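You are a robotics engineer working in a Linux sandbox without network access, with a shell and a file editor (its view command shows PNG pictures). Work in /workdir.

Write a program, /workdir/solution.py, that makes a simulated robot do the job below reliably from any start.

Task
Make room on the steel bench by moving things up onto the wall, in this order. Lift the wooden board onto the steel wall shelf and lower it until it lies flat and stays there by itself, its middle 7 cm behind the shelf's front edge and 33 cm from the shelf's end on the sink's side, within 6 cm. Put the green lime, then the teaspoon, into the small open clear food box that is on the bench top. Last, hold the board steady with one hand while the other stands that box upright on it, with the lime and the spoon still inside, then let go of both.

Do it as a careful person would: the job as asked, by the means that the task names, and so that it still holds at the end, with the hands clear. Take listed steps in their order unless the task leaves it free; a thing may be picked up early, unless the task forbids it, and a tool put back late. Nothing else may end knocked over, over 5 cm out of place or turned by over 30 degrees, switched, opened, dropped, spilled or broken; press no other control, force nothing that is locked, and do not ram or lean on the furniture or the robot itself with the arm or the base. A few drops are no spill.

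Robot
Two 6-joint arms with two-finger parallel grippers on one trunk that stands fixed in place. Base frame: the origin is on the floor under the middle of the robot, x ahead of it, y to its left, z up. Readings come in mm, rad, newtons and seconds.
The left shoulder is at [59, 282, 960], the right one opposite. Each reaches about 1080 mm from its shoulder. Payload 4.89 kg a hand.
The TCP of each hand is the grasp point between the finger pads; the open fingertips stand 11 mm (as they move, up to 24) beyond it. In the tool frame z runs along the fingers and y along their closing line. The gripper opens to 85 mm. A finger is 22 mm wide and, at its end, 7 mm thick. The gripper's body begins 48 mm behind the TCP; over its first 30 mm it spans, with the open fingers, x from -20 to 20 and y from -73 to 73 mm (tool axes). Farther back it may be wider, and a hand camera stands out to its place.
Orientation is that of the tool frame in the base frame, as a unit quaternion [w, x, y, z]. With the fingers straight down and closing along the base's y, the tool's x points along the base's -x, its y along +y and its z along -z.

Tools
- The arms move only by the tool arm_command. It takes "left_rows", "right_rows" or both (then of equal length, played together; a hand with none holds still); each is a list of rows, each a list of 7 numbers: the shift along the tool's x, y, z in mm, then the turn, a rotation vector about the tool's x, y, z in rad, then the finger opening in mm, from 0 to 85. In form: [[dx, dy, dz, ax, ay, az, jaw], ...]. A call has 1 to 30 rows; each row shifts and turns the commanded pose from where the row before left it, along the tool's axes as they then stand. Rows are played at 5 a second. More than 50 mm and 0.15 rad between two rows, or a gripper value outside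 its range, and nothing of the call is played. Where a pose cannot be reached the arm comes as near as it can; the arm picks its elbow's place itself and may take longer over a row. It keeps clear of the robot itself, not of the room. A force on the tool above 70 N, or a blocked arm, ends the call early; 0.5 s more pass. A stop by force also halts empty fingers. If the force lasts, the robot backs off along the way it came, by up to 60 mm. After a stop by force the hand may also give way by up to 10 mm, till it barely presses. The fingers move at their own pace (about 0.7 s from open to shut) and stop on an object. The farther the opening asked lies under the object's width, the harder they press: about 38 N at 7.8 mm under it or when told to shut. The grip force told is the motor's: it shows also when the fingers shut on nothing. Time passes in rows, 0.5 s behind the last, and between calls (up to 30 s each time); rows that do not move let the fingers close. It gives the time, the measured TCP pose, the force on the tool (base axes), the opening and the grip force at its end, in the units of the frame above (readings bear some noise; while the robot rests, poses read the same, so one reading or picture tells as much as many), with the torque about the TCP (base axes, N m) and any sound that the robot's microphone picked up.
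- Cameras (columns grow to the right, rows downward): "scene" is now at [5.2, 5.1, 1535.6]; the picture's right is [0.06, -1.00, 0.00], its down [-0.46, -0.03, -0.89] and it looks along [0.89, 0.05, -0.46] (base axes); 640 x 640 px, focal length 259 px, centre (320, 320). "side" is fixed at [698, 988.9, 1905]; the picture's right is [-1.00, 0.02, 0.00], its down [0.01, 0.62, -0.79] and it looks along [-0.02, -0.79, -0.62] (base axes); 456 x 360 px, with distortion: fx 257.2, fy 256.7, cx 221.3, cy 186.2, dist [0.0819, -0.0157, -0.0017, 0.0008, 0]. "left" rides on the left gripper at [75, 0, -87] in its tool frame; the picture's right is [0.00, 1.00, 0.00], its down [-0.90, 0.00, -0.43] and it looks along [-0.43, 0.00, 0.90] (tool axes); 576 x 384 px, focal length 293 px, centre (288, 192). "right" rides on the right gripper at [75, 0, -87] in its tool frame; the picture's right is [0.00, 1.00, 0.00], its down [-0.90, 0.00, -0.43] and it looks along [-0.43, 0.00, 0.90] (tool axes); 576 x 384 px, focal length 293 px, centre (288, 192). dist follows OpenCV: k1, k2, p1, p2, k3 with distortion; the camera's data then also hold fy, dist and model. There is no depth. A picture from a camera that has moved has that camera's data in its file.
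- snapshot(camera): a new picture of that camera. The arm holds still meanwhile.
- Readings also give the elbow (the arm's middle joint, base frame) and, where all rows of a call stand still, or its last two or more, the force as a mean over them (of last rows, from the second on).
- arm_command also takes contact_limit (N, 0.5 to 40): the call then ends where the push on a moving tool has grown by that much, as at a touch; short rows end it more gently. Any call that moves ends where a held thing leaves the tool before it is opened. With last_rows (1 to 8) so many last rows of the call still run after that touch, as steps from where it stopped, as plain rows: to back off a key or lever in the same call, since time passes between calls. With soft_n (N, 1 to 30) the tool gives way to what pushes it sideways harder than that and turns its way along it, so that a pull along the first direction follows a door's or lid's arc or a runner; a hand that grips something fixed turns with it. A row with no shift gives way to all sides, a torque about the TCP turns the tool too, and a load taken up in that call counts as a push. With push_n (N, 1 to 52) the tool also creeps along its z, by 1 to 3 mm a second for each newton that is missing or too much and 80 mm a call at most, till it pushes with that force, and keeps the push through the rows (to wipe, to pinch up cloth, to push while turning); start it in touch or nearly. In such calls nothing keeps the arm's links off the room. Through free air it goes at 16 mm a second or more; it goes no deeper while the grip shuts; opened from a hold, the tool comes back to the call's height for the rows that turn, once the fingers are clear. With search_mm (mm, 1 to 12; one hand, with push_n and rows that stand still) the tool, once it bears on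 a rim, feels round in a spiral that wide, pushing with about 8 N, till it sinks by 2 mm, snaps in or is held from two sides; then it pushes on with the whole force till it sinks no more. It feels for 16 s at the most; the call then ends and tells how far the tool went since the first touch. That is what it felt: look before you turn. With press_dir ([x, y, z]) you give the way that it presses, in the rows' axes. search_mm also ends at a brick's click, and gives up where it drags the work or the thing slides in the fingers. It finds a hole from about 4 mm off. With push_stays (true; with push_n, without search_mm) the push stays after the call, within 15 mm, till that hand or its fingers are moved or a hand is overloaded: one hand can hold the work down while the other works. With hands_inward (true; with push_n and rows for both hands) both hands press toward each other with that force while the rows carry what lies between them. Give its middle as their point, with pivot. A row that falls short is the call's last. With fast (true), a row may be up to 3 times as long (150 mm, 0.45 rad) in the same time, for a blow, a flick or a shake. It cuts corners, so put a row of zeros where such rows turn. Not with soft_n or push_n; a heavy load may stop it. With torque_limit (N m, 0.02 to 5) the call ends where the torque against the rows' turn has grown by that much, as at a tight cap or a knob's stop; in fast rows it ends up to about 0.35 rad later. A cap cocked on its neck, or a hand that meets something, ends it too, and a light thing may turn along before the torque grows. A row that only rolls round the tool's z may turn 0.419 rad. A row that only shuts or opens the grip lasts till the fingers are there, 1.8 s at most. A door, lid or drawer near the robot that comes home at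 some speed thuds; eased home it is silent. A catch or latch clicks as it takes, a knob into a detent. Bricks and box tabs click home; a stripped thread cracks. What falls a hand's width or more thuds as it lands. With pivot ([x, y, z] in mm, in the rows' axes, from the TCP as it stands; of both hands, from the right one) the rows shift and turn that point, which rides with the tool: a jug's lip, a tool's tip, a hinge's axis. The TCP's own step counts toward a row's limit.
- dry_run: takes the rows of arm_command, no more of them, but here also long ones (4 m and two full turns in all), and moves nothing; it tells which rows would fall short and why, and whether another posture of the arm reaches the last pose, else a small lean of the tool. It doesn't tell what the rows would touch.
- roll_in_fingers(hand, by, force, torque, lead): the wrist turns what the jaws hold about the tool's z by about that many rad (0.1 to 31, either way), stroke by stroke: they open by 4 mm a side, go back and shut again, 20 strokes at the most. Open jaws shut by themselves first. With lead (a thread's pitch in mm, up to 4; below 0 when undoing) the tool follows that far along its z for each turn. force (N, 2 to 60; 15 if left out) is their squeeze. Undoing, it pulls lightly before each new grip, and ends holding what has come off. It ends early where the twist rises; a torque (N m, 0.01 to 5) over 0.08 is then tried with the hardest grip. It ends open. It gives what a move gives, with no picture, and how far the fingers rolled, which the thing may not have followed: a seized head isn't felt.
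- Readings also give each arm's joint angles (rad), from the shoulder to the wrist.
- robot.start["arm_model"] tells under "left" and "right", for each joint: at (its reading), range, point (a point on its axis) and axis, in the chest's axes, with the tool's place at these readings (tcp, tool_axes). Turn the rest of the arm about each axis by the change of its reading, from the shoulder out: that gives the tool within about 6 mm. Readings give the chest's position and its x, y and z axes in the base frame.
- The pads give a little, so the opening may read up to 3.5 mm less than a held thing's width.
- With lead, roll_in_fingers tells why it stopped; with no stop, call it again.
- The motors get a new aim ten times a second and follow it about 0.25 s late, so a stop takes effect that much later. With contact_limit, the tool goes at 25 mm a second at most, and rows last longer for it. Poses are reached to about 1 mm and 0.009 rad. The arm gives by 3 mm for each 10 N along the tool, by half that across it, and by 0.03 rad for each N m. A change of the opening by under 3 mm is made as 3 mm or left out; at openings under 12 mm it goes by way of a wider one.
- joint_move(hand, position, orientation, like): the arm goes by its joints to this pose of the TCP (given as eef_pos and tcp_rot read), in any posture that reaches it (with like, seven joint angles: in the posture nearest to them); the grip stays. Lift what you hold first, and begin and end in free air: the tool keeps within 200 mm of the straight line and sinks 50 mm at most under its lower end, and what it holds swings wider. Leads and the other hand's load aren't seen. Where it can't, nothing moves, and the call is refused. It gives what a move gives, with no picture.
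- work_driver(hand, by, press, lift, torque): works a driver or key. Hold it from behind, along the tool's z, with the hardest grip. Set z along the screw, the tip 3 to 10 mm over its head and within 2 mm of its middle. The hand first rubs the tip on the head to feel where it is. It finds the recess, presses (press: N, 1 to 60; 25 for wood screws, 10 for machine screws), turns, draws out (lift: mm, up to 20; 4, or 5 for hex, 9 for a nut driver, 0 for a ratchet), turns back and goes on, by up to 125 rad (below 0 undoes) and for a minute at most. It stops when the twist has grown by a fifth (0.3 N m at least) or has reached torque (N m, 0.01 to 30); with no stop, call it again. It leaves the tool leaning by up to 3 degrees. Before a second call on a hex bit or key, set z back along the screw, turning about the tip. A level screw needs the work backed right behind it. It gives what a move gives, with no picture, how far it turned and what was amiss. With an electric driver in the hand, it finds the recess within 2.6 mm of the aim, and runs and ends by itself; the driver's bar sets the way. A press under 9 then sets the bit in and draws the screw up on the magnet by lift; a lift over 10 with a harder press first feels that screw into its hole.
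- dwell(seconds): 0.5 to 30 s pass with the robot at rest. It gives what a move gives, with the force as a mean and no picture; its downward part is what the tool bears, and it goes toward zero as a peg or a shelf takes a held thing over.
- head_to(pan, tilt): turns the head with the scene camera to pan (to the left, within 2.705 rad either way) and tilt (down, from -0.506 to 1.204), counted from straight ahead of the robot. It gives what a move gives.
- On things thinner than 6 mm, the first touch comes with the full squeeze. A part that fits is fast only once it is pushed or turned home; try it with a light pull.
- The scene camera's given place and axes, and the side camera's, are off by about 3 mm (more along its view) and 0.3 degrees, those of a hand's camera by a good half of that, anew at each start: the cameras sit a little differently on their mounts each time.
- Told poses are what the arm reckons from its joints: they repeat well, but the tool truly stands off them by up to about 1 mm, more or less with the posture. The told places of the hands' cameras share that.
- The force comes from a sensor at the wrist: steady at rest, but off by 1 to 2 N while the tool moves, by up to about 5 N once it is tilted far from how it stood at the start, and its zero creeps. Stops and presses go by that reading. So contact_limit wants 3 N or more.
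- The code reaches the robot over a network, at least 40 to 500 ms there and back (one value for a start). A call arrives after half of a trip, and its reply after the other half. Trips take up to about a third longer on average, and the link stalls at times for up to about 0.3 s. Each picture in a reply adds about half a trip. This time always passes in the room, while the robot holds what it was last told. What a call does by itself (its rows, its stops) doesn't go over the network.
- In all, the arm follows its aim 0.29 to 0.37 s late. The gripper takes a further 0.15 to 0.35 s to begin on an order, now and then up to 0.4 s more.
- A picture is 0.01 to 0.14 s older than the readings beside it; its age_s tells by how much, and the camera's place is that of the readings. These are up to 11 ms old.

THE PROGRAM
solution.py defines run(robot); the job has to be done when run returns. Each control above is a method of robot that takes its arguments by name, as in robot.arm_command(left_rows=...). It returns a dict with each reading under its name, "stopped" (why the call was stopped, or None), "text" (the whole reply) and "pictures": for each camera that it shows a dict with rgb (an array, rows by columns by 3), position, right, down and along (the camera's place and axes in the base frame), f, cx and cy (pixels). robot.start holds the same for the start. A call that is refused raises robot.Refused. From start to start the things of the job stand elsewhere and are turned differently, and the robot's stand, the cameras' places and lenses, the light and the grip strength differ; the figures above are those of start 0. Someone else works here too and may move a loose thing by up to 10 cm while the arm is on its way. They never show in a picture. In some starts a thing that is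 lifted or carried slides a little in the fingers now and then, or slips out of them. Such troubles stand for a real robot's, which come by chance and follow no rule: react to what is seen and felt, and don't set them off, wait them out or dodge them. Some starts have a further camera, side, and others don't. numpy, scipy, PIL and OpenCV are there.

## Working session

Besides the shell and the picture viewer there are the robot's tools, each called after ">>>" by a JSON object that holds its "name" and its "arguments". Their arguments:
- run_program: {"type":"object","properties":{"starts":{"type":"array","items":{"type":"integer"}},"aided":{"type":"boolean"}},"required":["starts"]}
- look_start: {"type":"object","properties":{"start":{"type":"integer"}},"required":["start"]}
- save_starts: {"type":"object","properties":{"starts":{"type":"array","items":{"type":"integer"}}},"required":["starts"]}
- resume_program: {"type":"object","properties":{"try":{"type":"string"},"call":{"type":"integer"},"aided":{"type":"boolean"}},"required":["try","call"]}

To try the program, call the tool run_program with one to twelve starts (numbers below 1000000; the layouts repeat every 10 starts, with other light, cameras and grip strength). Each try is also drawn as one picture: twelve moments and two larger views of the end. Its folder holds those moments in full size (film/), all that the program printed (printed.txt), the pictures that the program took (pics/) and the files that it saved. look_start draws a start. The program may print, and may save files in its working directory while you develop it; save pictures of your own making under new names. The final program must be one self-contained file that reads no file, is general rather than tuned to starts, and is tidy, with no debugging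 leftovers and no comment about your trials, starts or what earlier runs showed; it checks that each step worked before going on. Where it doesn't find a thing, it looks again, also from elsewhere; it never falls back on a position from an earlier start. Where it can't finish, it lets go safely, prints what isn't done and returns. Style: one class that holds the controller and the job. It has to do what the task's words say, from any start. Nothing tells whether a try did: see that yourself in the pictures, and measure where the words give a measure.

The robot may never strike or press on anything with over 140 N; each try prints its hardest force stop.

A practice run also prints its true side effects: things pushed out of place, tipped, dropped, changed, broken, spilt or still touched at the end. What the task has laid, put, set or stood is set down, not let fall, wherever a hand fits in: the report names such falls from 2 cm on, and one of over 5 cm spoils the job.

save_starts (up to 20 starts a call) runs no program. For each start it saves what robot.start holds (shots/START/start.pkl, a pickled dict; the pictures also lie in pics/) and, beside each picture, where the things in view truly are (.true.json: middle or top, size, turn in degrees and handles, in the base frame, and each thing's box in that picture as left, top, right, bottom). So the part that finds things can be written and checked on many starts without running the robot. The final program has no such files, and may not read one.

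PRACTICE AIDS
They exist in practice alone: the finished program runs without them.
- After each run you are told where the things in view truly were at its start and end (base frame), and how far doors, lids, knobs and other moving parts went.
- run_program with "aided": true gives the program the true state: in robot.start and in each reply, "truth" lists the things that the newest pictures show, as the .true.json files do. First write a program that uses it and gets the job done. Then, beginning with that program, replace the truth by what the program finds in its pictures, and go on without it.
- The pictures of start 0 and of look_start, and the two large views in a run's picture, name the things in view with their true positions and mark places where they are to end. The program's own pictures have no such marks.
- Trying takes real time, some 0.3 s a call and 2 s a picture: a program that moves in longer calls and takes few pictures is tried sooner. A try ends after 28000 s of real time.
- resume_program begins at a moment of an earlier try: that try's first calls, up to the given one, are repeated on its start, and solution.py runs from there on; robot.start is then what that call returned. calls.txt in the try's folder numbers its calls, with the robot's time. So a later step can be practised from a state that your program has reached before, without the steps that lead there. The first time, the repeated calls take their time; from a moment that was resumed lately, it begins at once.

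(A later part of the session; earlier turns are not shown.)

```bash
cd /workdir && ls -la . src dev && wc -l src/*.py && cat src/a_geometry.py
```

```text
.:
total 112
drwxr-xr-x  8 agent agent  4096 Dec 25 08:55 .
drwxr-xr-x 22 root  root   4096 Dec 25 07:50 ..
drwxr-xr-x  3 agent agent  4096 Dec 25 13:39 dev
drwxr-xr-x  2 agent agent  4096 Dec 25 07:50 pics
drwxr-xr-x 49 agent agent  4096 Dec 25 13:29 runs
drwxr-xr-x 22 agent agent  4096 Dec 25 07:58 shots
-rw-r--r--  1 agent agent 77978 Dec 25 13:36 solution.py
drwxr-xr-x  2 agent agent  4096 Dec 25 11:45 src
drwxr-xr-x  3 agent agent  4096 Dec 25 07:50 start0

dev:
total 2488
drwxr-xr-x 3 agent agent    4096 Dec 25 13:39 .
drwxr-xr-x 8 agent agent    4096 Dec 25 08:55 ..
drwxr-xr-x 2 agent agent    4096 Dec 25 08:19 __pycache__
-rw-r--r-- 1 agent agent    5126 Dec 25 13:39 aided.py
-rw-r--r-- 1 agent agent     263 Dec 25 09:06 build.py
-rw-r--r-- 1 agent agent     433 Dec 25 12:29 clutters.py
-rw-r--r-- 1 agent agent    1699 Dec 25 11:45 data.py
-rw-r--r-- 1 agent agent    4331 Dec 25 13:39 fake.py
-rwxr-xr-x 1 agent agent     183 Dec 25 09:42 fakes
-rw-r--r-- 1 agent agent    2733 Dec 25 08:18 h.py
-rw-r--r-- 1 agent agent    2505 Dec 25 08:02 kin.py
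-rwxr-xr-x 1 agent agent     193 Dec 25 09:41 lg
-rw-r--r-- 1 agent agent  953573 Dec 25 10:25 m0.png
-rw-r--r-- 1 agent agent 1521468 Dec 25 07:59 m1.png
-rw-r--r-- 1 agent agent     730 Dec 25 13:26 replay.py
-rw-r--r-- 1 agent agent     590 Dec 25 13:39 sub.py
-rw-r--r-- 1 agent agent    1308 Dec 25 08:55 t1.py

src:
total 88
drwxr-xr-x 2 agent agent  4096 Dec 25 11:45 .
drwxr-xr-x 8 agent agent  4096 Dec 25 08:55 ..
-rw-r--r-- 1 agent agent 14056 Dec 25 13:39 a_geometry.py
-rw-r--r-- 1 agent agent  3637 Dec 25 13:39 b_grips.py
-rw-r--r-- 1 agent agent 15252 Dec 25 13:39 bb_vision.py
-rw-r--r-- 1 agent agent 10614 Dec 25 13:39 c_control.py
-rw-r--r-- 1 agent agent  9712 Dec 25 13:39 d_look.py
-rw-r--r-- 1 agent agent 20265 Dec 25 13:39 e_job.py
  314 src/a_geometry.py
   69 src/b_grips.py
  285 src/bb_vision.py
  200 src/c_control.py
  173 src/d_look.py
  389 src/e_job.py
 1430 total
"""Shelve the board, put the lime and the teaspoon into the food box, stand the box on the board.

Lengths are in mm and angles in rad. A pose is a 4 x 4 matrix in the base frame, and most
helpers take stacks of them. A ball is (x, y, z, radius).
"""
import itertools
from functools import partial

import cv2
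import numpy as np
from scipy import ndimage, optimize
from scipy.spatial.transform import Rotation

HANDS = ("left", "right")
OTHER = {"left": "right", "right": "left"}
SIDE = {"left": 1, "right": -1}

# Sizes of the things of the job and of the furniture. Their places are found in the pictures.
BOARD = np.array([360.0, 250.0, 22.0])
BOX = np.array([162.0, 90.0, 61.0])
BOX_CORNER, BOX_FLANGE, BOX_TAPER = 23.0, 5.0, 7.0
LIME = np.array([59.0, 48.0, 46.0])
SPOON = np.array([140.0, 29.0, 14.0])
SIZES = {"board": BOARD, "box": BOX, "lime": LIME, "spoon": SPOON}
BENCH = np.array([600.0, 1200.0])
SHELF = np.array([300.0, 1000.0])
SHELF_LIP = 30.0
GOAL = np.array([70.0, 330.0])  # the board's middle, from the shelf's front edge and sink end

ROUNDS = 16  # steps in all, failed ones included
OPEN = 85.0
ROOM = 3000.0  # farther than the robot reaches
ARMS_APART = 25.0
FAR, NEAR = 30.0, 1.0  # room to keep on a way through the air, and while taking or leaving a thing
RANDOM = np.random.default_rng(0)


# ---------------------------------------------------------------- poses

def turn(axis, angle):
    """Turn about the x (0), y (1) or z (2) axis."""
    angle = np.asarray(angle, float)
    pose = np.tile(np.eye(4), angle.shape + (1, 1))
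    i, j = (axis + 1) % 3, (axis + 2) % 3
    pose[..., i, i] = pose[..., j, j] = np.cos(angle)
    pose[..., j, i] = np.sin(angle)
    pose[..., i, j] = -np.sin(angle)
    return pose


def shift(x=0.0, y=0.0, z=0.0):
    offset = np.stack(np.broadcast_arrays(x, y, z), -1)
    pose = np.tile(np.eye(4), offset.shape[:-1] + (1, 1))
    pose[..., :3, 3] = offset
    return pose


def posed(state):
    """The pose for (x, y, z, yaw) or (x, y, z, yaw, rise of its x axis)."""
    x, y, z, yaw, *rise = np.moveaxis(np.asarray(state, float), -1, 0)
    pose = shift(x, y, z) @ turn(2, yaw)
    return pose @ turn(1, -rise[0]) if rise else pose


def state_of(pose):
    """The inverse of posed."""
    return np.array([*pose[:3, 3], np.arctan2(pose[1, 0], pose[0, 0]), np.arcsin(pose[2, 0])])


def carried(pose, points):
    """Points or balls (M x 3 or 4) of a pose's own frame, in the base frame."""
    points = np.asarray(points, float)
    place = points[..., :3] @ np.swapaxes(pose[..., :3, :3], -1, -2) + pose[..., None, :3, 3]
    rest = np.broadcast_to(points[..., 3:], place.shape[:-1] + (points.shape[-1] - 3,))
    return np.concatenate([place, rest], -1)


def between(a, b, part):
    """Poses on the straight way from a to b."""
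    part = np.asarray(part, float).reshape(-1, 1)
    twist = Rotation.from_matrix(a[:3, :3].T @ b[:3, :3]).as_rotvec()
    poses = shift(*(a[:3, 3] + part * (b[:3, 3] - a[:3, 3])).T)
    poses[:, :3, :3] = a[:3, :3] @ Rotation.from_rotvec(part * twist).as_matrix()
    return poses


def apart(a, b):
    """The distance and the angle between poses."""
    cosine = ((a[..., :3, :3] * b[..., :3, :3]).sum((-1, -2)) - 1) / 2
    return np.linalg.norm(a[..., :3, 3] - b[..., :3, 3], axis=-1), np.arccos(np.clip(cosine, -1, 1))


def mismatch(a, b, size):
    """About how far the ends of a thing of this half size lie apart in two poses."""
    length, angle = apart(a, b)
    return np.hypot(length, size * angle)


def alike(name, a, b):
    """Whether a thing lies in about the same way in two poses."""
    return mismatch(a, b, SIZES[name][0] / 3) < 14


def wrapped(angle, period=2 * np.pi):
    return (angle + period / 2) % period - period / 2


def choices(*values):
    """All combinations of the values, as one array for each."""
    return np.array(list(itertools.product(*values)), float).T


inv = np.linalg.inv
DOWN = turn(1, np.pi)  # fingers down and closing along y, the camera toward -x
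LEVEL = turn(1, np.pi / 2) @ turn(2, np.pi / 2)  # fingers along x and closing along z, the camera toward y


# ---------------------------------------------------------------- the robot's shape

MIRROR = np.diag([1.0, -1.0, 1.0, 1.0])  # the left arm is the right one's mirror image
ARM_BASE = np.array([60.0, -420.0, 960.0])
UPPER_ARM, FOREARM, ARM_OFFSET, WRIST, TOOL = 425.0, 392.0, 134.0, 100.0, 242.0
HEAD = np.array([0.0, 0.0, 1530.0])
CAMERA = np.array([75.0, 0.0, -87.0])  # in the tool's frame
SIGHT = shift(*CAMERA) @ turn(1, -0.28)  # its z is a line of sight that passes clear of the fingers
JOINT_LOW = np.array([-2.8, -1.5, 0.25, -1.05, -2.66, -2.98])
JOINT_HIGH = np.array([2.8, 1.85, 2.78, 4.68, 2.66, 2.98])
STRAIGHT = 0.22  # with the fifth joint nearer to zero than this, rows can't steer the wrist
JOINT_SCALE = np.array([450.0, 500.0, 400.0, 300.0, 250.0, 100.0])  # about how far a rad moves the hand
REST = np.array([-0.75, -0.45, 1.65, 1.2, np.pi / 2, 0.0])
LINK_BALLS = (
    [(0, 0, 10, 62), (0, 0, -70, 66), (0, 0, -125, 72), (0, 196, -60, 6)],
    [(0, 142, 0, 66), (0, 138, 85, 48), (0, 138, 170, 48), (0, 138, 255, 48), (0, 138, 340, 48), (0, 142, 425, 66)],
    [(0, 25, 0, 66), (0, 7, 70, 46), (0, 7, 140, 42), (0, 7, 210, 42), (0, 7, 275, 42), (0, 7, 335, 42),
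     (0, -14, 392, 48), (0, 55, 392, 42)],
    [(-20, 0, 0, 48), (40, 0, 0, 42)],
    [(0, 0, 18, 48), (0, 0, -42, 42)],
)
HAND_BALLS = [(0, 0, -150, 41), (0, 0, -108, 41), (80, 0, -99, 28), (52, 0, -118, 20), (-38, 0, -118, 20)]
TRUNK, FORE, HEEL, HAND, FINGERS = slice(0, 10), slice(10, 16), slice(16, 22), slice(22, 27), slice(27, None)
BODY = [((-125, -555, 0), (180, 555, 800)), ((-105, -32, 0), (-35, 32, 1500)), ((-150, -115, 1470), (25, 115, 1640))]


def reach_of_tips(jaw):
    """How far the fingertips stand beyond the TCP at this opening."""
    return np.sqrt(57.5 ** 2 - (jaw / 2 - 5.7) ** 2) - 33.0


def finger_balls(jaw):
    half, tip = jaw / 2, reach_of_tips(jaw)
    profile = [(7, half + 4, tip - 4, 4), (7, half + 4, tip - 16, 4), (7, half + 5, tip - 28, 5),
               (6, half + 11, tip - 39, 8), (6, half + 23, tip - 50, 8), (9, half / 2 + 12, tip / 2 - 62, 11),
               (0, half / 2 + 42, tip / 2 - 64, 13), (0, 54, -77, 17)]
    return [(sx * x, sy * y, z, r) for x, y, z, r in profile for sy in (-1, 1) for sx in ((-1, 1) if x else (1,))]


def link_poses(joints):
    """The poses of the right arm's links; the last is the tool's."""
    q = np.moveaxis(np.asarray(joints, float), -1, 0)
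    steps = (shift(*ARM_BASE) @ turn(2, q[0]), turn(1, q[1]), shift(z=UPPER_ARM) @ turn(1, q[2]),
             shift(y=ARM_OFFSET, z=FOREARM) @ turn(1, -q[3]), shift(WRIST) @ turn(0, np.pi / 2 - q[4]),
             turn(2, -q[5]) @ shift(z=-TOOL) @ DOWN)
    return list(itertools.accumulate(steps, np.matmul))


def tool_pose(hand, joints):
    pose = link_poses(joints)[-1]
    return MIRROR @ pose @ MIRROR if hand == "left" else pose


def arm_balls(hand, joints, jaw):
    shapes = (*LINK_BALLS, HAND_BALLS + finger_balls(jaw))
    balls = np.concatenate([carried(pose, shape) for pose, shape in zip(link_poses(joints), shapes)], -2)
    return balls @ MIRROR if hand == "left" else balls


def joints_for(hand, pose, flipped=False):
    """The joint angles for a tool pose, with the wrist as at the start or flipped; NaN out of reach."""
    pose = MIRROR @ pose @ MIRROR if hand == "left" else pose
    x, y, z = np.moveaxis(pose[..., :3, 3] - TOOL * pose[..., :3, 2] - ARM_BASE, -1, 0)
    sign = -1 if flipped else 1
    with np.errstate(invalid="ignore"):
        ahead = np.sqrt(x * x + y * y - ARM_OFFSET ** 2)
        pan = np.arctan2(y, x) - np.arctan2(ARM_OFFSET, ahead)
        local = turn(2, -pan) @ pose @ DOWN
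        pitch = np.arctan2(sign * local[..., 0, 2], sign * local[..., 2, 2])
        bend = sign * np.arccos(np.clip(-local[..., 1, 2], -1, 1))
        roll = -np.arctan2(sign * local[..., 1, 0], sign * local[..., 1, 1])
        x, z = ahead - WRIST * np.cos(pitch), z + WRIST * np.sin(pitch)
        elbow = np.arccos((x * x + z * z - UPPER_ARM ** 2 - FOREARM ** 2) / (2 * UPPER_ARM * FOREARM))
    lift = np.arctan2(x, z) - np.arctan2(FOREARM * np.sin(elbow), UPPER_ARM + FOREARM * np.cos(elbow))
    bend = np.where(np.abs(bend) > STRAIGHT, bend, np.nan)
    return np.stack([wrapped(pan), lift, elbow, wrapped(lift + elbow - pitch - 1.8) + 1.8, bend, roll], -1)


def usable(joints):
    """Whether joint angles are in range and keep the wrist off the first joint's axis."""
    _, lift, elbow, tip, _, _ = np.moveaxis(joints, -1, 0)
    ahead = UPPER_ARM * np.sin(lift) + FOREARM * np.sin(lift + elbow) + WRIST * np.cos(lift + elbow - tip)
    return ((joints >= JOINT_LOW) & (joints <= JOINT_HIGH)).all(-1) & (ahead > 110)


# ---------------------------------------------------------------- distances and ways

def ball_gap(a, b):
    """The least distance between two sets of balls."""
    a, b = np.moveaxis(a, -1, 0).astype("f4")[..., :, None], np.moveaxis(b, -1, 0).astype("f4")[..., None, :]
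    return (np.sqrt((a[0] - b[0]) ** 2 + (a[1] - b[1]) ** 2 + (a[2] - b[2]) ** 2) - a[3] - b[3]).min((-1, -2))


def block_distance(points, low, high):
    """The signed distance of points from an upright block."""
    out = np.array([np.maximum(a - points[..., k], points[..., k] - b) for k, (a, b) in enumerate(zip(low, high))])
    return np.sqrt((np.maximum(out, 0) ** 2).sum(0)) + np.minimum(out.max(0), 0)


def body_gap(balls):
    return np.min([(block_distance(balls[..., :3], *block) - balls[..., 3]).min(-1) for block in BODY], 0)


def outside_rim(points):
    """How far points of the box's frame lie outside its rim's outline, seen from above."""
    half = BOX[:2] / 2 - BOX_CORNER
    return block_distance(points[..., :2], -half, half) - BOX_CORNER


def box_distance(points):
    """The distance of points of the box's frame from its wall and the flange on top."""
    out, below = outside_rim(points), BOX[2] - points[..., 2]
    wall = np.hypot(out + BOX_FLANGE + BOX_TAPER * np.clip(below / BOX[2], 0, 1), np.minimum(below, 0))
    return np.minimum(wall, np.hypot(np.maximum(np.abs(out + BOX_FLANGE / 2) - BOX_FLANGE / 2, 0), below))


def thing_balls(name):
    """Balls that stand for a thing, in its frame. That lies under its middle, with x along it."""
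    if name == "board":
        x, y = choices(np.linspace(-1, 1, 15) * (BOARD[0] / 2 - 10), np.linspace(-1, 1, 5) * (BOARD[1] / 2 - 10))
        return np.c_[x, y, np.full((len(x), 2), BOARD[2] / 2)]
    if name == "box":
        x, y, z = choices(np.linspace(-1, 1, 5) * (BOX[0] / 2 - 15), (-30, 0, 30), (16, BOX[2] - 13))
        return np.c_[x, y, z, np.full(len(x), 16)]
    if name == "lime":
        return np.array([(x, 0, LIME[2] / 2, LIME[2] / 2) for x in (-6, 6)])
    return np.array([(x, 0, 5, 4) for x in np.linspace(-66, 66, 12)] + [(48, y, 6, 5) for y in (-9, 9)])


def thing_distance(name, points):
    """The distance of points of a thing's frame from it."""
    if name == "board":
        return block_distance(points, BOARD * (-0.5, -0.5, 0), BOARD * (0.5, 0.5, 1))
    if name == "box":
        return box_distance(points)
    x, y, z = np.moveaxis(points, -1, 0)
    if name == "lime":
        return np.sqrt((x - np.clip(x, -6, 6)) ** 2 + y ** 2 + (z - LIME[2] / 2) ** 2) - LIME[2] / 2
    handle = np.sqrt((x - np.clip(x, -66, 30)) ** 2 + y ** 2 + (z - 6) ** 2) - 4
    return np.minimum(handle, np.sqrt((x - np.clip(x, 40, 56)) ** 2 + y ** 2 + z ** 2) - SPOON[1] / 2)


def find_way(start, goal, room_at, scale, low, high):
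    """A short chain of states from start to goal that keeps room all along, or None.

    room_at gives the room at each of a row of states; scale turns a state's numbers into mm.
    A tree grows from either end till they meet. Near a tight end the way may be as tight as that end.
    """
    ends = np.array([start, goal], float)
    at_ends = room_at(ends)
    if not np.isfinite(at_ends).all():
        return None

    def length(a, b):
        return np.linalg.norm((b - a) * scale, axis=-1)

    def toward(a, b):
        """b, or the state some way short of the first cramped one on the line from a."""
        line = np.linspace(a, b, int(length(a, b) / 20) + 3)
        allowed = (at_ends - 2 + 0.08 * length(line[:, None], ends)).min(1)
        cramped = np.flatnonzero(room_at(line) < np.minimum(allowed, wanted))
        return line[max(cramped[0] - 3, 0)] if len(cramped) else b

    def meet(spread):
        """Grow the trees toward the goal, then toward roomy states strewn about the straight way."""
        middles = ends[0] + np.clip(RANDOM.uniform(-0.3, 1.3, (150, 1)), 0, 1) * (ends[1] - ends[0])
        states = np.clip(middles + spread * RANDOM.normal(size=middles.shape) / scale, low, high)
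        for count, target in enumerate([ends[1], *states[room_at(states) > wanted][:25]]):
            for tree in trees[::-1] if count % 2 else trees:
                chain = tree[np.argmin(length(np.array([chain[-1] for chain in tree]), target))]
                target = toward(chain[-1], target)
                tree.append(chain + [target])
            if np.array_equal(trees[0][-1][-1], trees[1][-1][-1]):
                return True
        return False

    wanted = FAR
    if np.array_equal(toward(*ends), ends[1]):
        return list(ends)
    trees = [[ends[0]]], [[ends[1]]]
    for stage in range(12):
        wanted = FAR * max(1 - stage / 8, 0.2)
        if meet(90 + 22 * stage):
            break
    else:
        return None

    way = trees[0][-1][:-1] + trees[1][-1][::-1]
    for _ in range(8):
        for k in range(len(way) - 2, 0, -1):
            before, corner, after = way[k - 1:k + 2]
            inner = corner + RANDOM.uniform(0.1, 0.6) * (RANDOM.dirichlet((1, 1)) @ np.array([before, after]) - corner)
            if toward(before, after) is after:
                del way[k]
            elif toward(before, inner) is inner and toward(inner, after) is after:
                way[k] = inner
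    return way
```

```bash
cd /workdir && cat src/b_grips.py src/bb_vision.py
```

```text
# ---------------------------------------------------------------- grips: tool poses in a thing's frame, with costs

SPREAD = {"board": 52.0, "lime": OPEN, "spoon": 34.0, "box": 30.0}  # the opening to take a thing with
LOOSE = {"board": 52.0, "lime": 58.0, "spoon": 18.0, "box": 22.0}  # the opening to leave it with
WIDTHS = {"board": (17, 27), "lime": (36, 62), "spoon": (1.5, 26), "box": (3, 14)}  # as read while it is held
GENTLE = 7.0  # N; a squeeze that holds the lime
TIP = 0.62  # how far the board is tipped up for the second hand
OVERHANG = 70.0  # how far the board is to stand out over the bench's edge for a finger to get under it
EASY = 170.0  # the most that a comfortable plan costs
GIVE = {"lime": 0.0, "spoon": 16.0}  # how far a finger may push a thing in the box aside
ABOVE = shift(z=90)  # from where a thing on the bench is approached
CLOSE_ABOVE = shift(z=45)  # from where it gets a last look
CLEAR = shift(-15, 0, 35)  # how the tipped board comes off the bench
BEHIND = shift(z=-65)  # from where an edge of the board is approached, in the tool's frame


def tipped(board, angle):
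    """The board's pose with its front raised about its far edge."""
    return board @ shift(BOARD[0] / 2) @ turn(1, angle) @ shift(-BOARD[0] / 2)


def pinches(along, skew, roll, edge):
    """Pinches on the board's faces, over its front edge or its left one."""
    start = shift(-BOARD[0] / 2, along) if edge == "front" else shift(along, BOARD[1] / 2) @ turn(2, -np.pi / 2)
    return start @ turn(2, skew) @ shift(31 - 11 * np.abs(np.tan(skew)), 0, BOARD[2] / 2) @ LEVEL @ turn(2, roll)


def front_grips():
    along, skew, roll = choices(np.arange(-90, 31, 15), np.arange(-0.75, 0.76, 0.125), (0, np.pi))
    return pinches(along, skew, roll, "front"), 0.3 * np.abs(along + 70) + 25 * skew ** 2


def side_grips(middle):
    along, skew, roll = choices((-30, -15, 0, 10), np.arange(0.1, 0.91, 0.1), (0, np.pi))
    return pinches(middle + along, skew, roll, "left"), 0.3 * np.abs(along) + 25 * np.abs(skew - 0.5)


def presses():
    """Open fingertips on the middle of the board."""
    yaw, lean = choices(np.pi / 2 * np.arange(4), (0, 0.2, 0.4))
    tips = shift(z=BOARD[2] + 1) @ turn(1, -lean) @ turn(2, yaw) @ DOWN
    return tips @ shift(z=-reach_of_tips(SPREAD["board"])), 80 * lean


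def lime_grips():
    yaw, lean = choices((-0.25, 0, 0.25, np.pi - 0.25, np.pi, np.pi + 0.25), (-0.6, -0.3, 0, 0.3, 0.6))
    grips = shift(z=29) @ turn(2, yaw) @ turn(1, lean) @ DOWN
    return grips, 30 * np.abs(np.sin(yaw)) + 25 * np.abs(lean)


def spoon_grips():
    """By the neck, the fingertips just over the bench."""
    along, lean, roll, yaw = choices((-8, 8), np.arange(-0.6, 0.61, 0.15), (-0.2, 0, 0.2), (0, np.pi))
    grips = turn(0, roll) @ turn(1, lean) @ turn(2, yaw) @ DOWN
    tips = carried(grips, [(x, y, reach_of_tips(SPREAD["spoon"])) for x in (-11, 11) for y in (-22, 22)])
    grips = shift(along, 0, 1 - tips[..., 2].min(-1)) @ grips
    grips[:, :2, 3] -= tips[..., :2].mean(-2)
    return grips, 40 * np.abs(lean + 0.1) + 150 * np.abs(roll) + 0.5 * np.abs(along - 8)


def box_grips():
    """On a long wall, one finger inside: the pads slant as the wall does, and the hand leans along it."""
    wall, along, lean, roll = choices((0, np.pi), (-36, -18, 0, 18, 36), np.arange(-1.2, 1.21, 0.15), (0, np.pi))
    grips = turn(2, wall) @ shift(along, BOX[1] / 2 - 3, BOX[2] - 2) @ turn(0, -0.15) @ turn(1, lean) \
        @ turn(2, roll) @ DOWN
    blind = carried(grips, [CAMERA])[:, 0, 2] < BOX[2] + 40
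    return grips, 0.3 * np.abs(along + 15 * np.sin(-lean)) + 15 * np.abs(lean) + 70 * blind


# ---------------------------------------------------------------- pictures

SURE = {"board": 0.7, "lime": 0.6, "box": 0.19, "spoon": 0.45, "bench": 0.08,
        "lime inside": 0.5, "spoon inside": 0.3}  # the least scores that count as a find


def project(picture, points):
    """The columns, rows and depths of points."""
    offset = points - picture["position"]
    depth = offset @ picture["along"]
    scale = picture["f"] / np.maximum(depth, 1)
    return (picture["cx"] - 0.5 + scale * (offset @ picture["right"]),
            picture["cy"] - 0.5 + scale * (offset @ picture["down"]), depth)


def rays_through(picture, mask):
    """Unit vectors from the camera through the pixels of a mask."""
    rays = picture["f"] * picture["along"] + np.outer(columns + 0.5 - picture["cx"], picture["right"]) \
        + np.outer(rows + 0.5 - picture["cy"], picture["down"])
    return rays / np.linalg.norm(rays, axis=1, keepdims=True)


def sampled(image, columns, rows):
    return cv2.remap(image.astype("f4"), columns.astype("f4"), rows.astype("f4"), cv2.INTER_LINEAR)


def grown(mask, radius):
    disk = cv2.getStructuringElement(cv2.MORPH_ELLIPSE, (2 * int(radius) + 1,) * 2)
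    return cv2.dilate(mask.astype("u1"), disk) > 0


def unhidden(picture, balls):
    """A mask of the pixels that the balls don't cover."""
    mask = np.zeros(picture["rgb"].shape[:2], np.uint8)
    mask[2:-12, 2:-2] = 1
    around = np.array(list(itertools.product((-1, 0, 1), repeat=3)))
    around = around / np.maximum(np.linalg.norm(around, axis=1, keepdims=True), 1)
    for *centre, radius in balls:
        columns, rows, depths = project(picture, centre + (1.1 * radius + 4) * around)
        if depths.min() > 5:
            cv2.fillConvexPoly(mask, cv2.convexHull(np.c_[columns, rows].astype(np.int32)), 0)
    return mask > 0


def analysed(picture, balls):
    """A picture with its log brightness and masks: free of the robot, the board, the lime, free of strong colour."""
    free = unhidden(picture, balls)
    levels = np.log(cv2.blur(picture["rgb"].astype("f4"), (3, 3)) + 8)
    red, blue = levels[..., 0] - levels[..., 1], levels[..., 2] - levels[..., 1]
    grey = (np.abs(red) < 0.14) & (np.abs(blue + 0.12) < 0.2)
    red, blue = red - np.median(red[grey]), blue - np.median(blue[grey])
    wood = (red > 0.09) & (blue < -0.6 * red) & (blue > -2.2 * red)
    green = (blue < -0.22) & (red < -0.03 - 0.06 * blue)
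    return dict(picture, free=free, light=np.log(picture["rgb"].mean(-1, dtype="f4") + 10),
                board=ndimage.binary_fill_holes(wood) & free, lime=ndimage.binary_fill_holes(green) & free,
                plain=free & ~grown((np.hypot(red, blue) > 0.2) & ~wood, 2))


# ---------------------------------------------------------------- finding the board and the lime by their colours

def passes_by(name, pose, picture, rays):
    """How far rays pass outside the board's or the lime's outline; below zero they hit it."""
    half = SIZES[name] / 2
    origin = (picture["position"] - pose[:3, 3]) @ pose[:3, :3] - (0, 0, half[2])
    rays = rays @ pose[:3, :3]
    if name == "board":
        normals = np.cross(rays[:, None], np.eye(3))
        return ((np.abs(normals @ origin) - np.abs(normals) @ half) / (np.linalg.norm(normals, axis=-1) + 1e-9)).max(-1)
    rays = rays / half
    return half[1] * (np.linalg.norm(np.cross(rays, origin / half), axis=-1) / np.linalg.norm(rays, axis=-1) - 1)


def blob_poses(name, pictures, height):
    """Rough poses for the largest patches of a thing's colour, were it lying at this height."""
    size = SIZES[name]
    found = []
    for picture in pictures:
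        _, labels, stats, _ = cv2.connectedComponentsWithStats(picture[name].astype("u1"))
        for label in 1 + np.argsort(-stats[1:, cv2.CC_STAT_AREA])[:3]:
            rays = rays_through(picture, labels == label)
            lengths = (height + size[2] / 2 - picture["position"][2]) / rays[:, 2]
            if len(rays) > 25 and 0 < lengths.min() and lengths.max() < 1600:
                points = (picture["position"] + lengths[:, None] * rays)[:, :2]
                middle, (a, b), angle = cv2.minAreaRect(points.astype("f4"))
                yaw = wrapped(np.radians(angle) + np.pi / 2 * (b > a), np.pi)
                found.append((abs(np.log((a * b + 1) / (size[0] * size[1]))), posed([*middle, height, yaw])))
    return [pose for misfit, pose in sorted(found, key=lambda pair: pair[0])[:4] if misfit < 1.6]


def fit_outline(name, pictures, start, doubt):
    """The pose near start in which a thing's outline best fits its colour's, and how well it then covers that.

    doubt is how far off the start's height may be.
    """
    def trust(picture):
        return 1 / (1.5 + 0.004 * np.linalg.norm(picture["position"] - start[:3, 3]))

    def misfits(state):
        return np.concatenate([(state - first) / (40, 40, 40, 0.3)] + [
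            trust(picture) * passes_by(name, posed(state), picture, rays) for picture, rays in near])

    outlines = []
    for picture in pictures:
        rays = rays_through(picture, picture[name] & grown(~picture[name], 1) & ~grown(~picture["free"], 2))
        outlines.append((picture, rays[::1 + len(rays) // 200]))
    state = first = state_of(start)[:4]
    free = np.array([ROOM, ROOM, doubt, np.pi])
    for reach in (60, 20, 6):
        near = [(picture, rays[np.abs(passes_by(name, posed(state), picture, rays)) < reach])
                for picture, rays in outlines]
        state = optimize.least_squares(misfits, state, bounds=(first - free, first + free), loss="cauchy",
                                       f_scale=reach / 12, x_scale=(1, 1, 1, 0.01), max_nfev=20).x
    both = either = 0
    for picture in pictures:
        grid = np.zeros_like(picture["free"])
        grid[::3, ::3] = picture["free"][::3, ::3]
        rays = rays_through(picture, grid)
        passes = np.where(rays @ (state[:3] - picture["position"]) > 0, passes_by(name, posed(state), picture, rays), ROOM)
        both += (picture[name][grid] & (passes < 0)).sum()
        either += (picture[name][grid] & (passes < 40) | (passes < 0)).sum()
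    return posed(state), both / (either + 3)


def best_fit(name, pictures, near, doubt):
    """The best fit of the board or the lime, from the pose near or from any patch of its colour; and its score."""
    starts = [near] + blob_poses(name, pictures, near[2, 3])
    return max((fit_outline(name, pictures, start, doubt) for start in starts), key=lambda fit: fit[1])


# ---------------------------------------------------------------- finding flat outlines by their edges

# For each outline: its size, the width and the least slope of its edges, and how much it glitters inside.
OUTLINES = {"box": (BOX[:2], 2.8, 0.025, 0), "spoon": (SPOON[:2], 3.0, 0.07, 1.0),
            "bench": (BENCH, 3.0, 0.15, 0), "shelf": (np.array([SHELF[1], SHELF_LIP]), 3.0, 0.05, 0)}
SPARSE = np.outer(*[np.arange(9) % 4 == 0] * 2)  # the neighbours that tell the slope of smooth shading


def slopes(image):
    return [cv2.Sobel(image, cv2.CV_32F, 1 - axis, axis) / 8 for axis in (0, 1)]


def edges_of(x, y, faint):
    """From slopes: how clear each edge is, from 0 to 1, times the cosine and the sine of twice its angle, and 1."""
    return np.dstack([x * x - y * y, 2 * x * y, x * x + y * y]) / (x * x + y * y + np.float32(faint ** 2))[..., None]


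def plane_grid(half, cell):
    columns, rows = np.ceil(np.array(half) / cell).astype(int)
    y, x = cell * np.mgrid[-rows:rows + 1, -columns:columns + 1]
    return np.stack([x, y, 0 * x], -1)


def edges_in_plane(pictures, frame, half, cell, faint):
    """The mean of the pictures' edges over a rectangle in a frame's x-y plane, weighted by how well they show it."""
    points = carried(frame, plane_grid(half, cell))
    layers, weights = np.zeros(points.shape, "f4"), np.zeros(points.shape[:2] + (1,), "f4")
    for picture in pictures:
        columns, rows, depths = project(picture, points)
        height = abs((picture["position"] - frame[:3, 3]) @ frame[:3, 2]) + 1
        blur = np.clip(0.4 * cell * picture["f"] / max(np.abs(depths).min(), height), 0.5, 4)
        seen = (sampled(picture["plain"], columns, rows) > 0.99) & (depths > 30)
        pixel = np.abs(depths) * np.linalg.norm(points - picture["position"], axis=-1) / (picture["f"] * height)
        weight = (~grown(~seen, 1) / (1 + (pixel / (1.2 * cell)) ** 4))[..., None]
        if weight.max() < 0.02:
            continue
        light = sampled(cv2.GaussianBlur(picture["light"], None, blur), columns, rows)
        sharp = [slope - ndimage.median_filter(slope, footprint=SPARSE) for slope in slopes(light)]
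        layers += weight * edges_of(*sharp, faint)
        weights += weight
    return layers / np.maximum(weights, 0.2)


def outline_distance(name, points):
    """The distance of points from the middle of a flat outline's edges, above zero on the side that is bare."""
    x, y, _ = np.moveaxis(points, -1, 0)
    if name == "box":
        return outside_rim(points) + BOX_FLANGE / 2
    if name == "spoon":
        handle = np.hypot(x - np.clip(x, -66, 30), y) - np.interp(x, (-66, 30), (3.5, 1.5))
        return np.minimum(handle, 13 * (np.hypot((x - 48) / 21, y / 13) - 1))
    half = OUTLINES[name][0] / 2
    return block_distance(points[..., :2], -half, half) * (-1 if name == "bench" else 1)


def best_match(name, pictures, frame, half, yaws, cell, allowed=None):
    """The pose in a frame's x-y plane, up to half off its origin, in which an outline best fits, and its score.

    allowed tells at which points edges count.
    """
    size, width, faint, glitter = OUTLINES[name]
    reach = (np.abs(turn(2, yaws)[:, :2, :2]) @ size).max(0) / 2 + 6 * width
    layers = edges_in_plane(pictures, frame, reach + half, cell, faint)
    if allowed is not None:
        layers[~allowed(carried(frame, plane_grid(reach + half, cell)))] = 0
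    scores = []
    for yaw in yaws:
        distance = outline_distance(name, plane_grid(reach, cell) @ turn(2, yaw)[:3, :3]).astype("f4")
        on = np.exp(-0.5 * (distance / width) ** 2)
        beside = np.exp(-0.5 * (distance / width - 3.8) ** 2)
        kernel = edges_of(*slopes(distance), 0.1 * cell) * (on - 0.5 * beside)[..., None]
        kernel[..., 2] = glitter * (distance < width / 2) - (0.3 + glitter / 2) * beside
        scores.append(cv2.matchTemplate(layers, kernel / on.sum(), cv2.TM_CCORR))
    scores = np.array(scores)
    k, row, column = np.unravel_index(scores.argmax(), scores.shape)
    y, x = cell * (np.array([row, column]) - (np.array(scores.shape[1:]) - 1) / 2)
    return frame @ shift(x, y) @ turn(2, yaws[k]), scores.max()


def spoon_in(box, pictures):
    """The best match of the spoon as it may lie or lean in the box, and its score."""
    end, slope = choices((0, np.pi), (0.15, 0.35, 0.55))
    frames = box @ turn(2, end) @ shift(z=5 + 65 * np.sin(slope)) @ turn(1, slope)
    pose, score = max((best_match("spoon", pictures, frame, (20, 22), np.linspace(-0.4, 0.4, 9), 2.5)
                       for frame in frames), key=lambda match: match[1])
    return pose @ shift(z=-SPOON[2] / 2), score


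def find_shelf(picture, bench):
    """The shelf's frame or None, from its front lip in a head picture. Its length tells how far off it is."""
    upright = turn(2, np.pi / 2) @ turn(0, np.pi / 2)
    lip, score = best_match("shelf", [picture], bench @ shift(z=450) @ upright, (400, 200), np.zeros(1), 3)
    along = np.arange(-SHELF[1] / 2 - 120, SHELF[1] / 2 + 121, 2)
    level = -edges_in_plane([picture], lip, (along[-1], SHELF_LIP / 2 + 6), 2, 0.04)[..., 0].mean(0)
    steps = ndimage.gaussian_filter1d(np.clip(level, 0, 0.2), 6, order=1)
    start, end = along[steps[:120].argmax()], along[steps[-120:].argmin() - 120]
    corner = picture["position"] + ((lip @ shift(start))[:3, 3] - picture["position"]) * SHELF[1] / (end - start)
    found = score > 0.2 and min(steps[:120].max(), -steps[-120:].min()) > 0.003
    return shift(*(corner - bench[:3, 3] + (0, 0, SHELF_LIP / 2))) @ bench if found else None


# ---------------------------------------------------------------- mapping whatever else stands on the bench

CELL, MAP_CORNER, MAP_CELLS = 10.0, np.array([-320.0, -700.0, 5.0]), (60, 141, 48)  # in the bench's frame
SPECK = 40  # cells; a smaller cluster is a chance crossing of rays


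def busy_pixels(picture, bench):
    """Masks of the dark, speckled or coloured pixels, and of the pixels that tell whether something stands there."""
    light = np.where(picture["free"], cv2.GaussianBlur(picture["light"], None, 0.8), 0)
    dark = cv2.morphologyEx(light, cv2.MORPH_BLACKHAT, np.ones((45, 45))) > 0.55
    grain = cv2.cornerMinEigenVal(cv2.GaussianBlur(picture["light"], None, 0.6), 5)
    speckled = ~grown((grain < max(10 * np.median(grain), 8e-4)) | picture["board"], 4)
    busy = ~grown(~grown((dark | speckled | ~picture["plain"]) & picture["free"], 7), 4)
    origin, rays = carried(inv(bench), [picture["position"]])[0], rays_through(picture, busy) @ bench[:3, :3]
    lengths = np.minimum((BENCH[0] / 2 - origin[0]) / np.maximum(rays[:, 0], 1e-6),
                         origin[2] / np.maximum(-rays[:, 2], 1e-6))
    telling = picture["free"].copy()
    telling[busy] &= (origin[:2] + lengths[:, None] * rays[:, :2] > -BENCH / 2).all(-1)  # not the floor or the sink
    return busy, telling


def map_clutter(pictures, bench, places, least=3):
    """For each cell of the map, how far it is from anything that stands on the bench, but for these things.

    A cell is filled if it shows as busy in nearly all pictures and no better cell accounts for that.
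    Clear parts don't show, so all that lies under a filled cell counts as filled.
    """
    cells = MAP_CORNER + CELL * np.indices(MAP_CELLS).reshape(3, -1, MAP_CELLS[2]).transpose(1, 2, 0)
    points = carried(bench, cells)
    hits, misses, pixels = [], 0, []
    for picture in pictures:
        busy, telling = busy_pixels(picture, bench)
        columns, rows, depths = project(picture, points)
        shown = (sampled(telling, columns, rows) > 0.99) & (depths > 60)
        hits.append(shown & (sampled(busy, columns, rows) > 0.5))
        misses += shown & ~hits[-1]
        pixels.append(np.where(shown, rows // 6 * 200 + columns // 6, 0).astype(int))
    seen = np.sum(hits, 0)
    merit = np.where((seen >= least) & (misses <= 0.2 * seen), seen - 3 * misses, 0)
    wins = 0
    for hit, pixel in zip(hits, pixels):
        best = np.zeros(pixel.max() + 1, int)
        np.maximum.at(best, pixel[hit], merit[hit])
        wins += hit & (merit >= best[pixel] - 1)
    filled = (merit > 0) & (wins >= 0.5 * seen) & (40 < cells[..., 2]) & (cells[..., 2] < 420)
    for name, pose in places.items():
        filled &= thing_distance(name, carried(inv(pose), points)) > 35
    labels, _ = ndimage.label(filled.reshape(MAP_CELLS))
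    labels[(np.bincount(labels.ravel()) < SPECK)[labels]] = 0
    standing = (labels > 0) & np.isin(labels, labels[labels[..., :8].any(-1)])
    filled = np.logical_or.accumulate(standing[..., ::-1], -1)[..., ::-1]
    return CELL * (ndimage.distance_transform_edt(~filled) - 0.8) if filled.any() else np.full(MAP_CELLS, ROOM)
```

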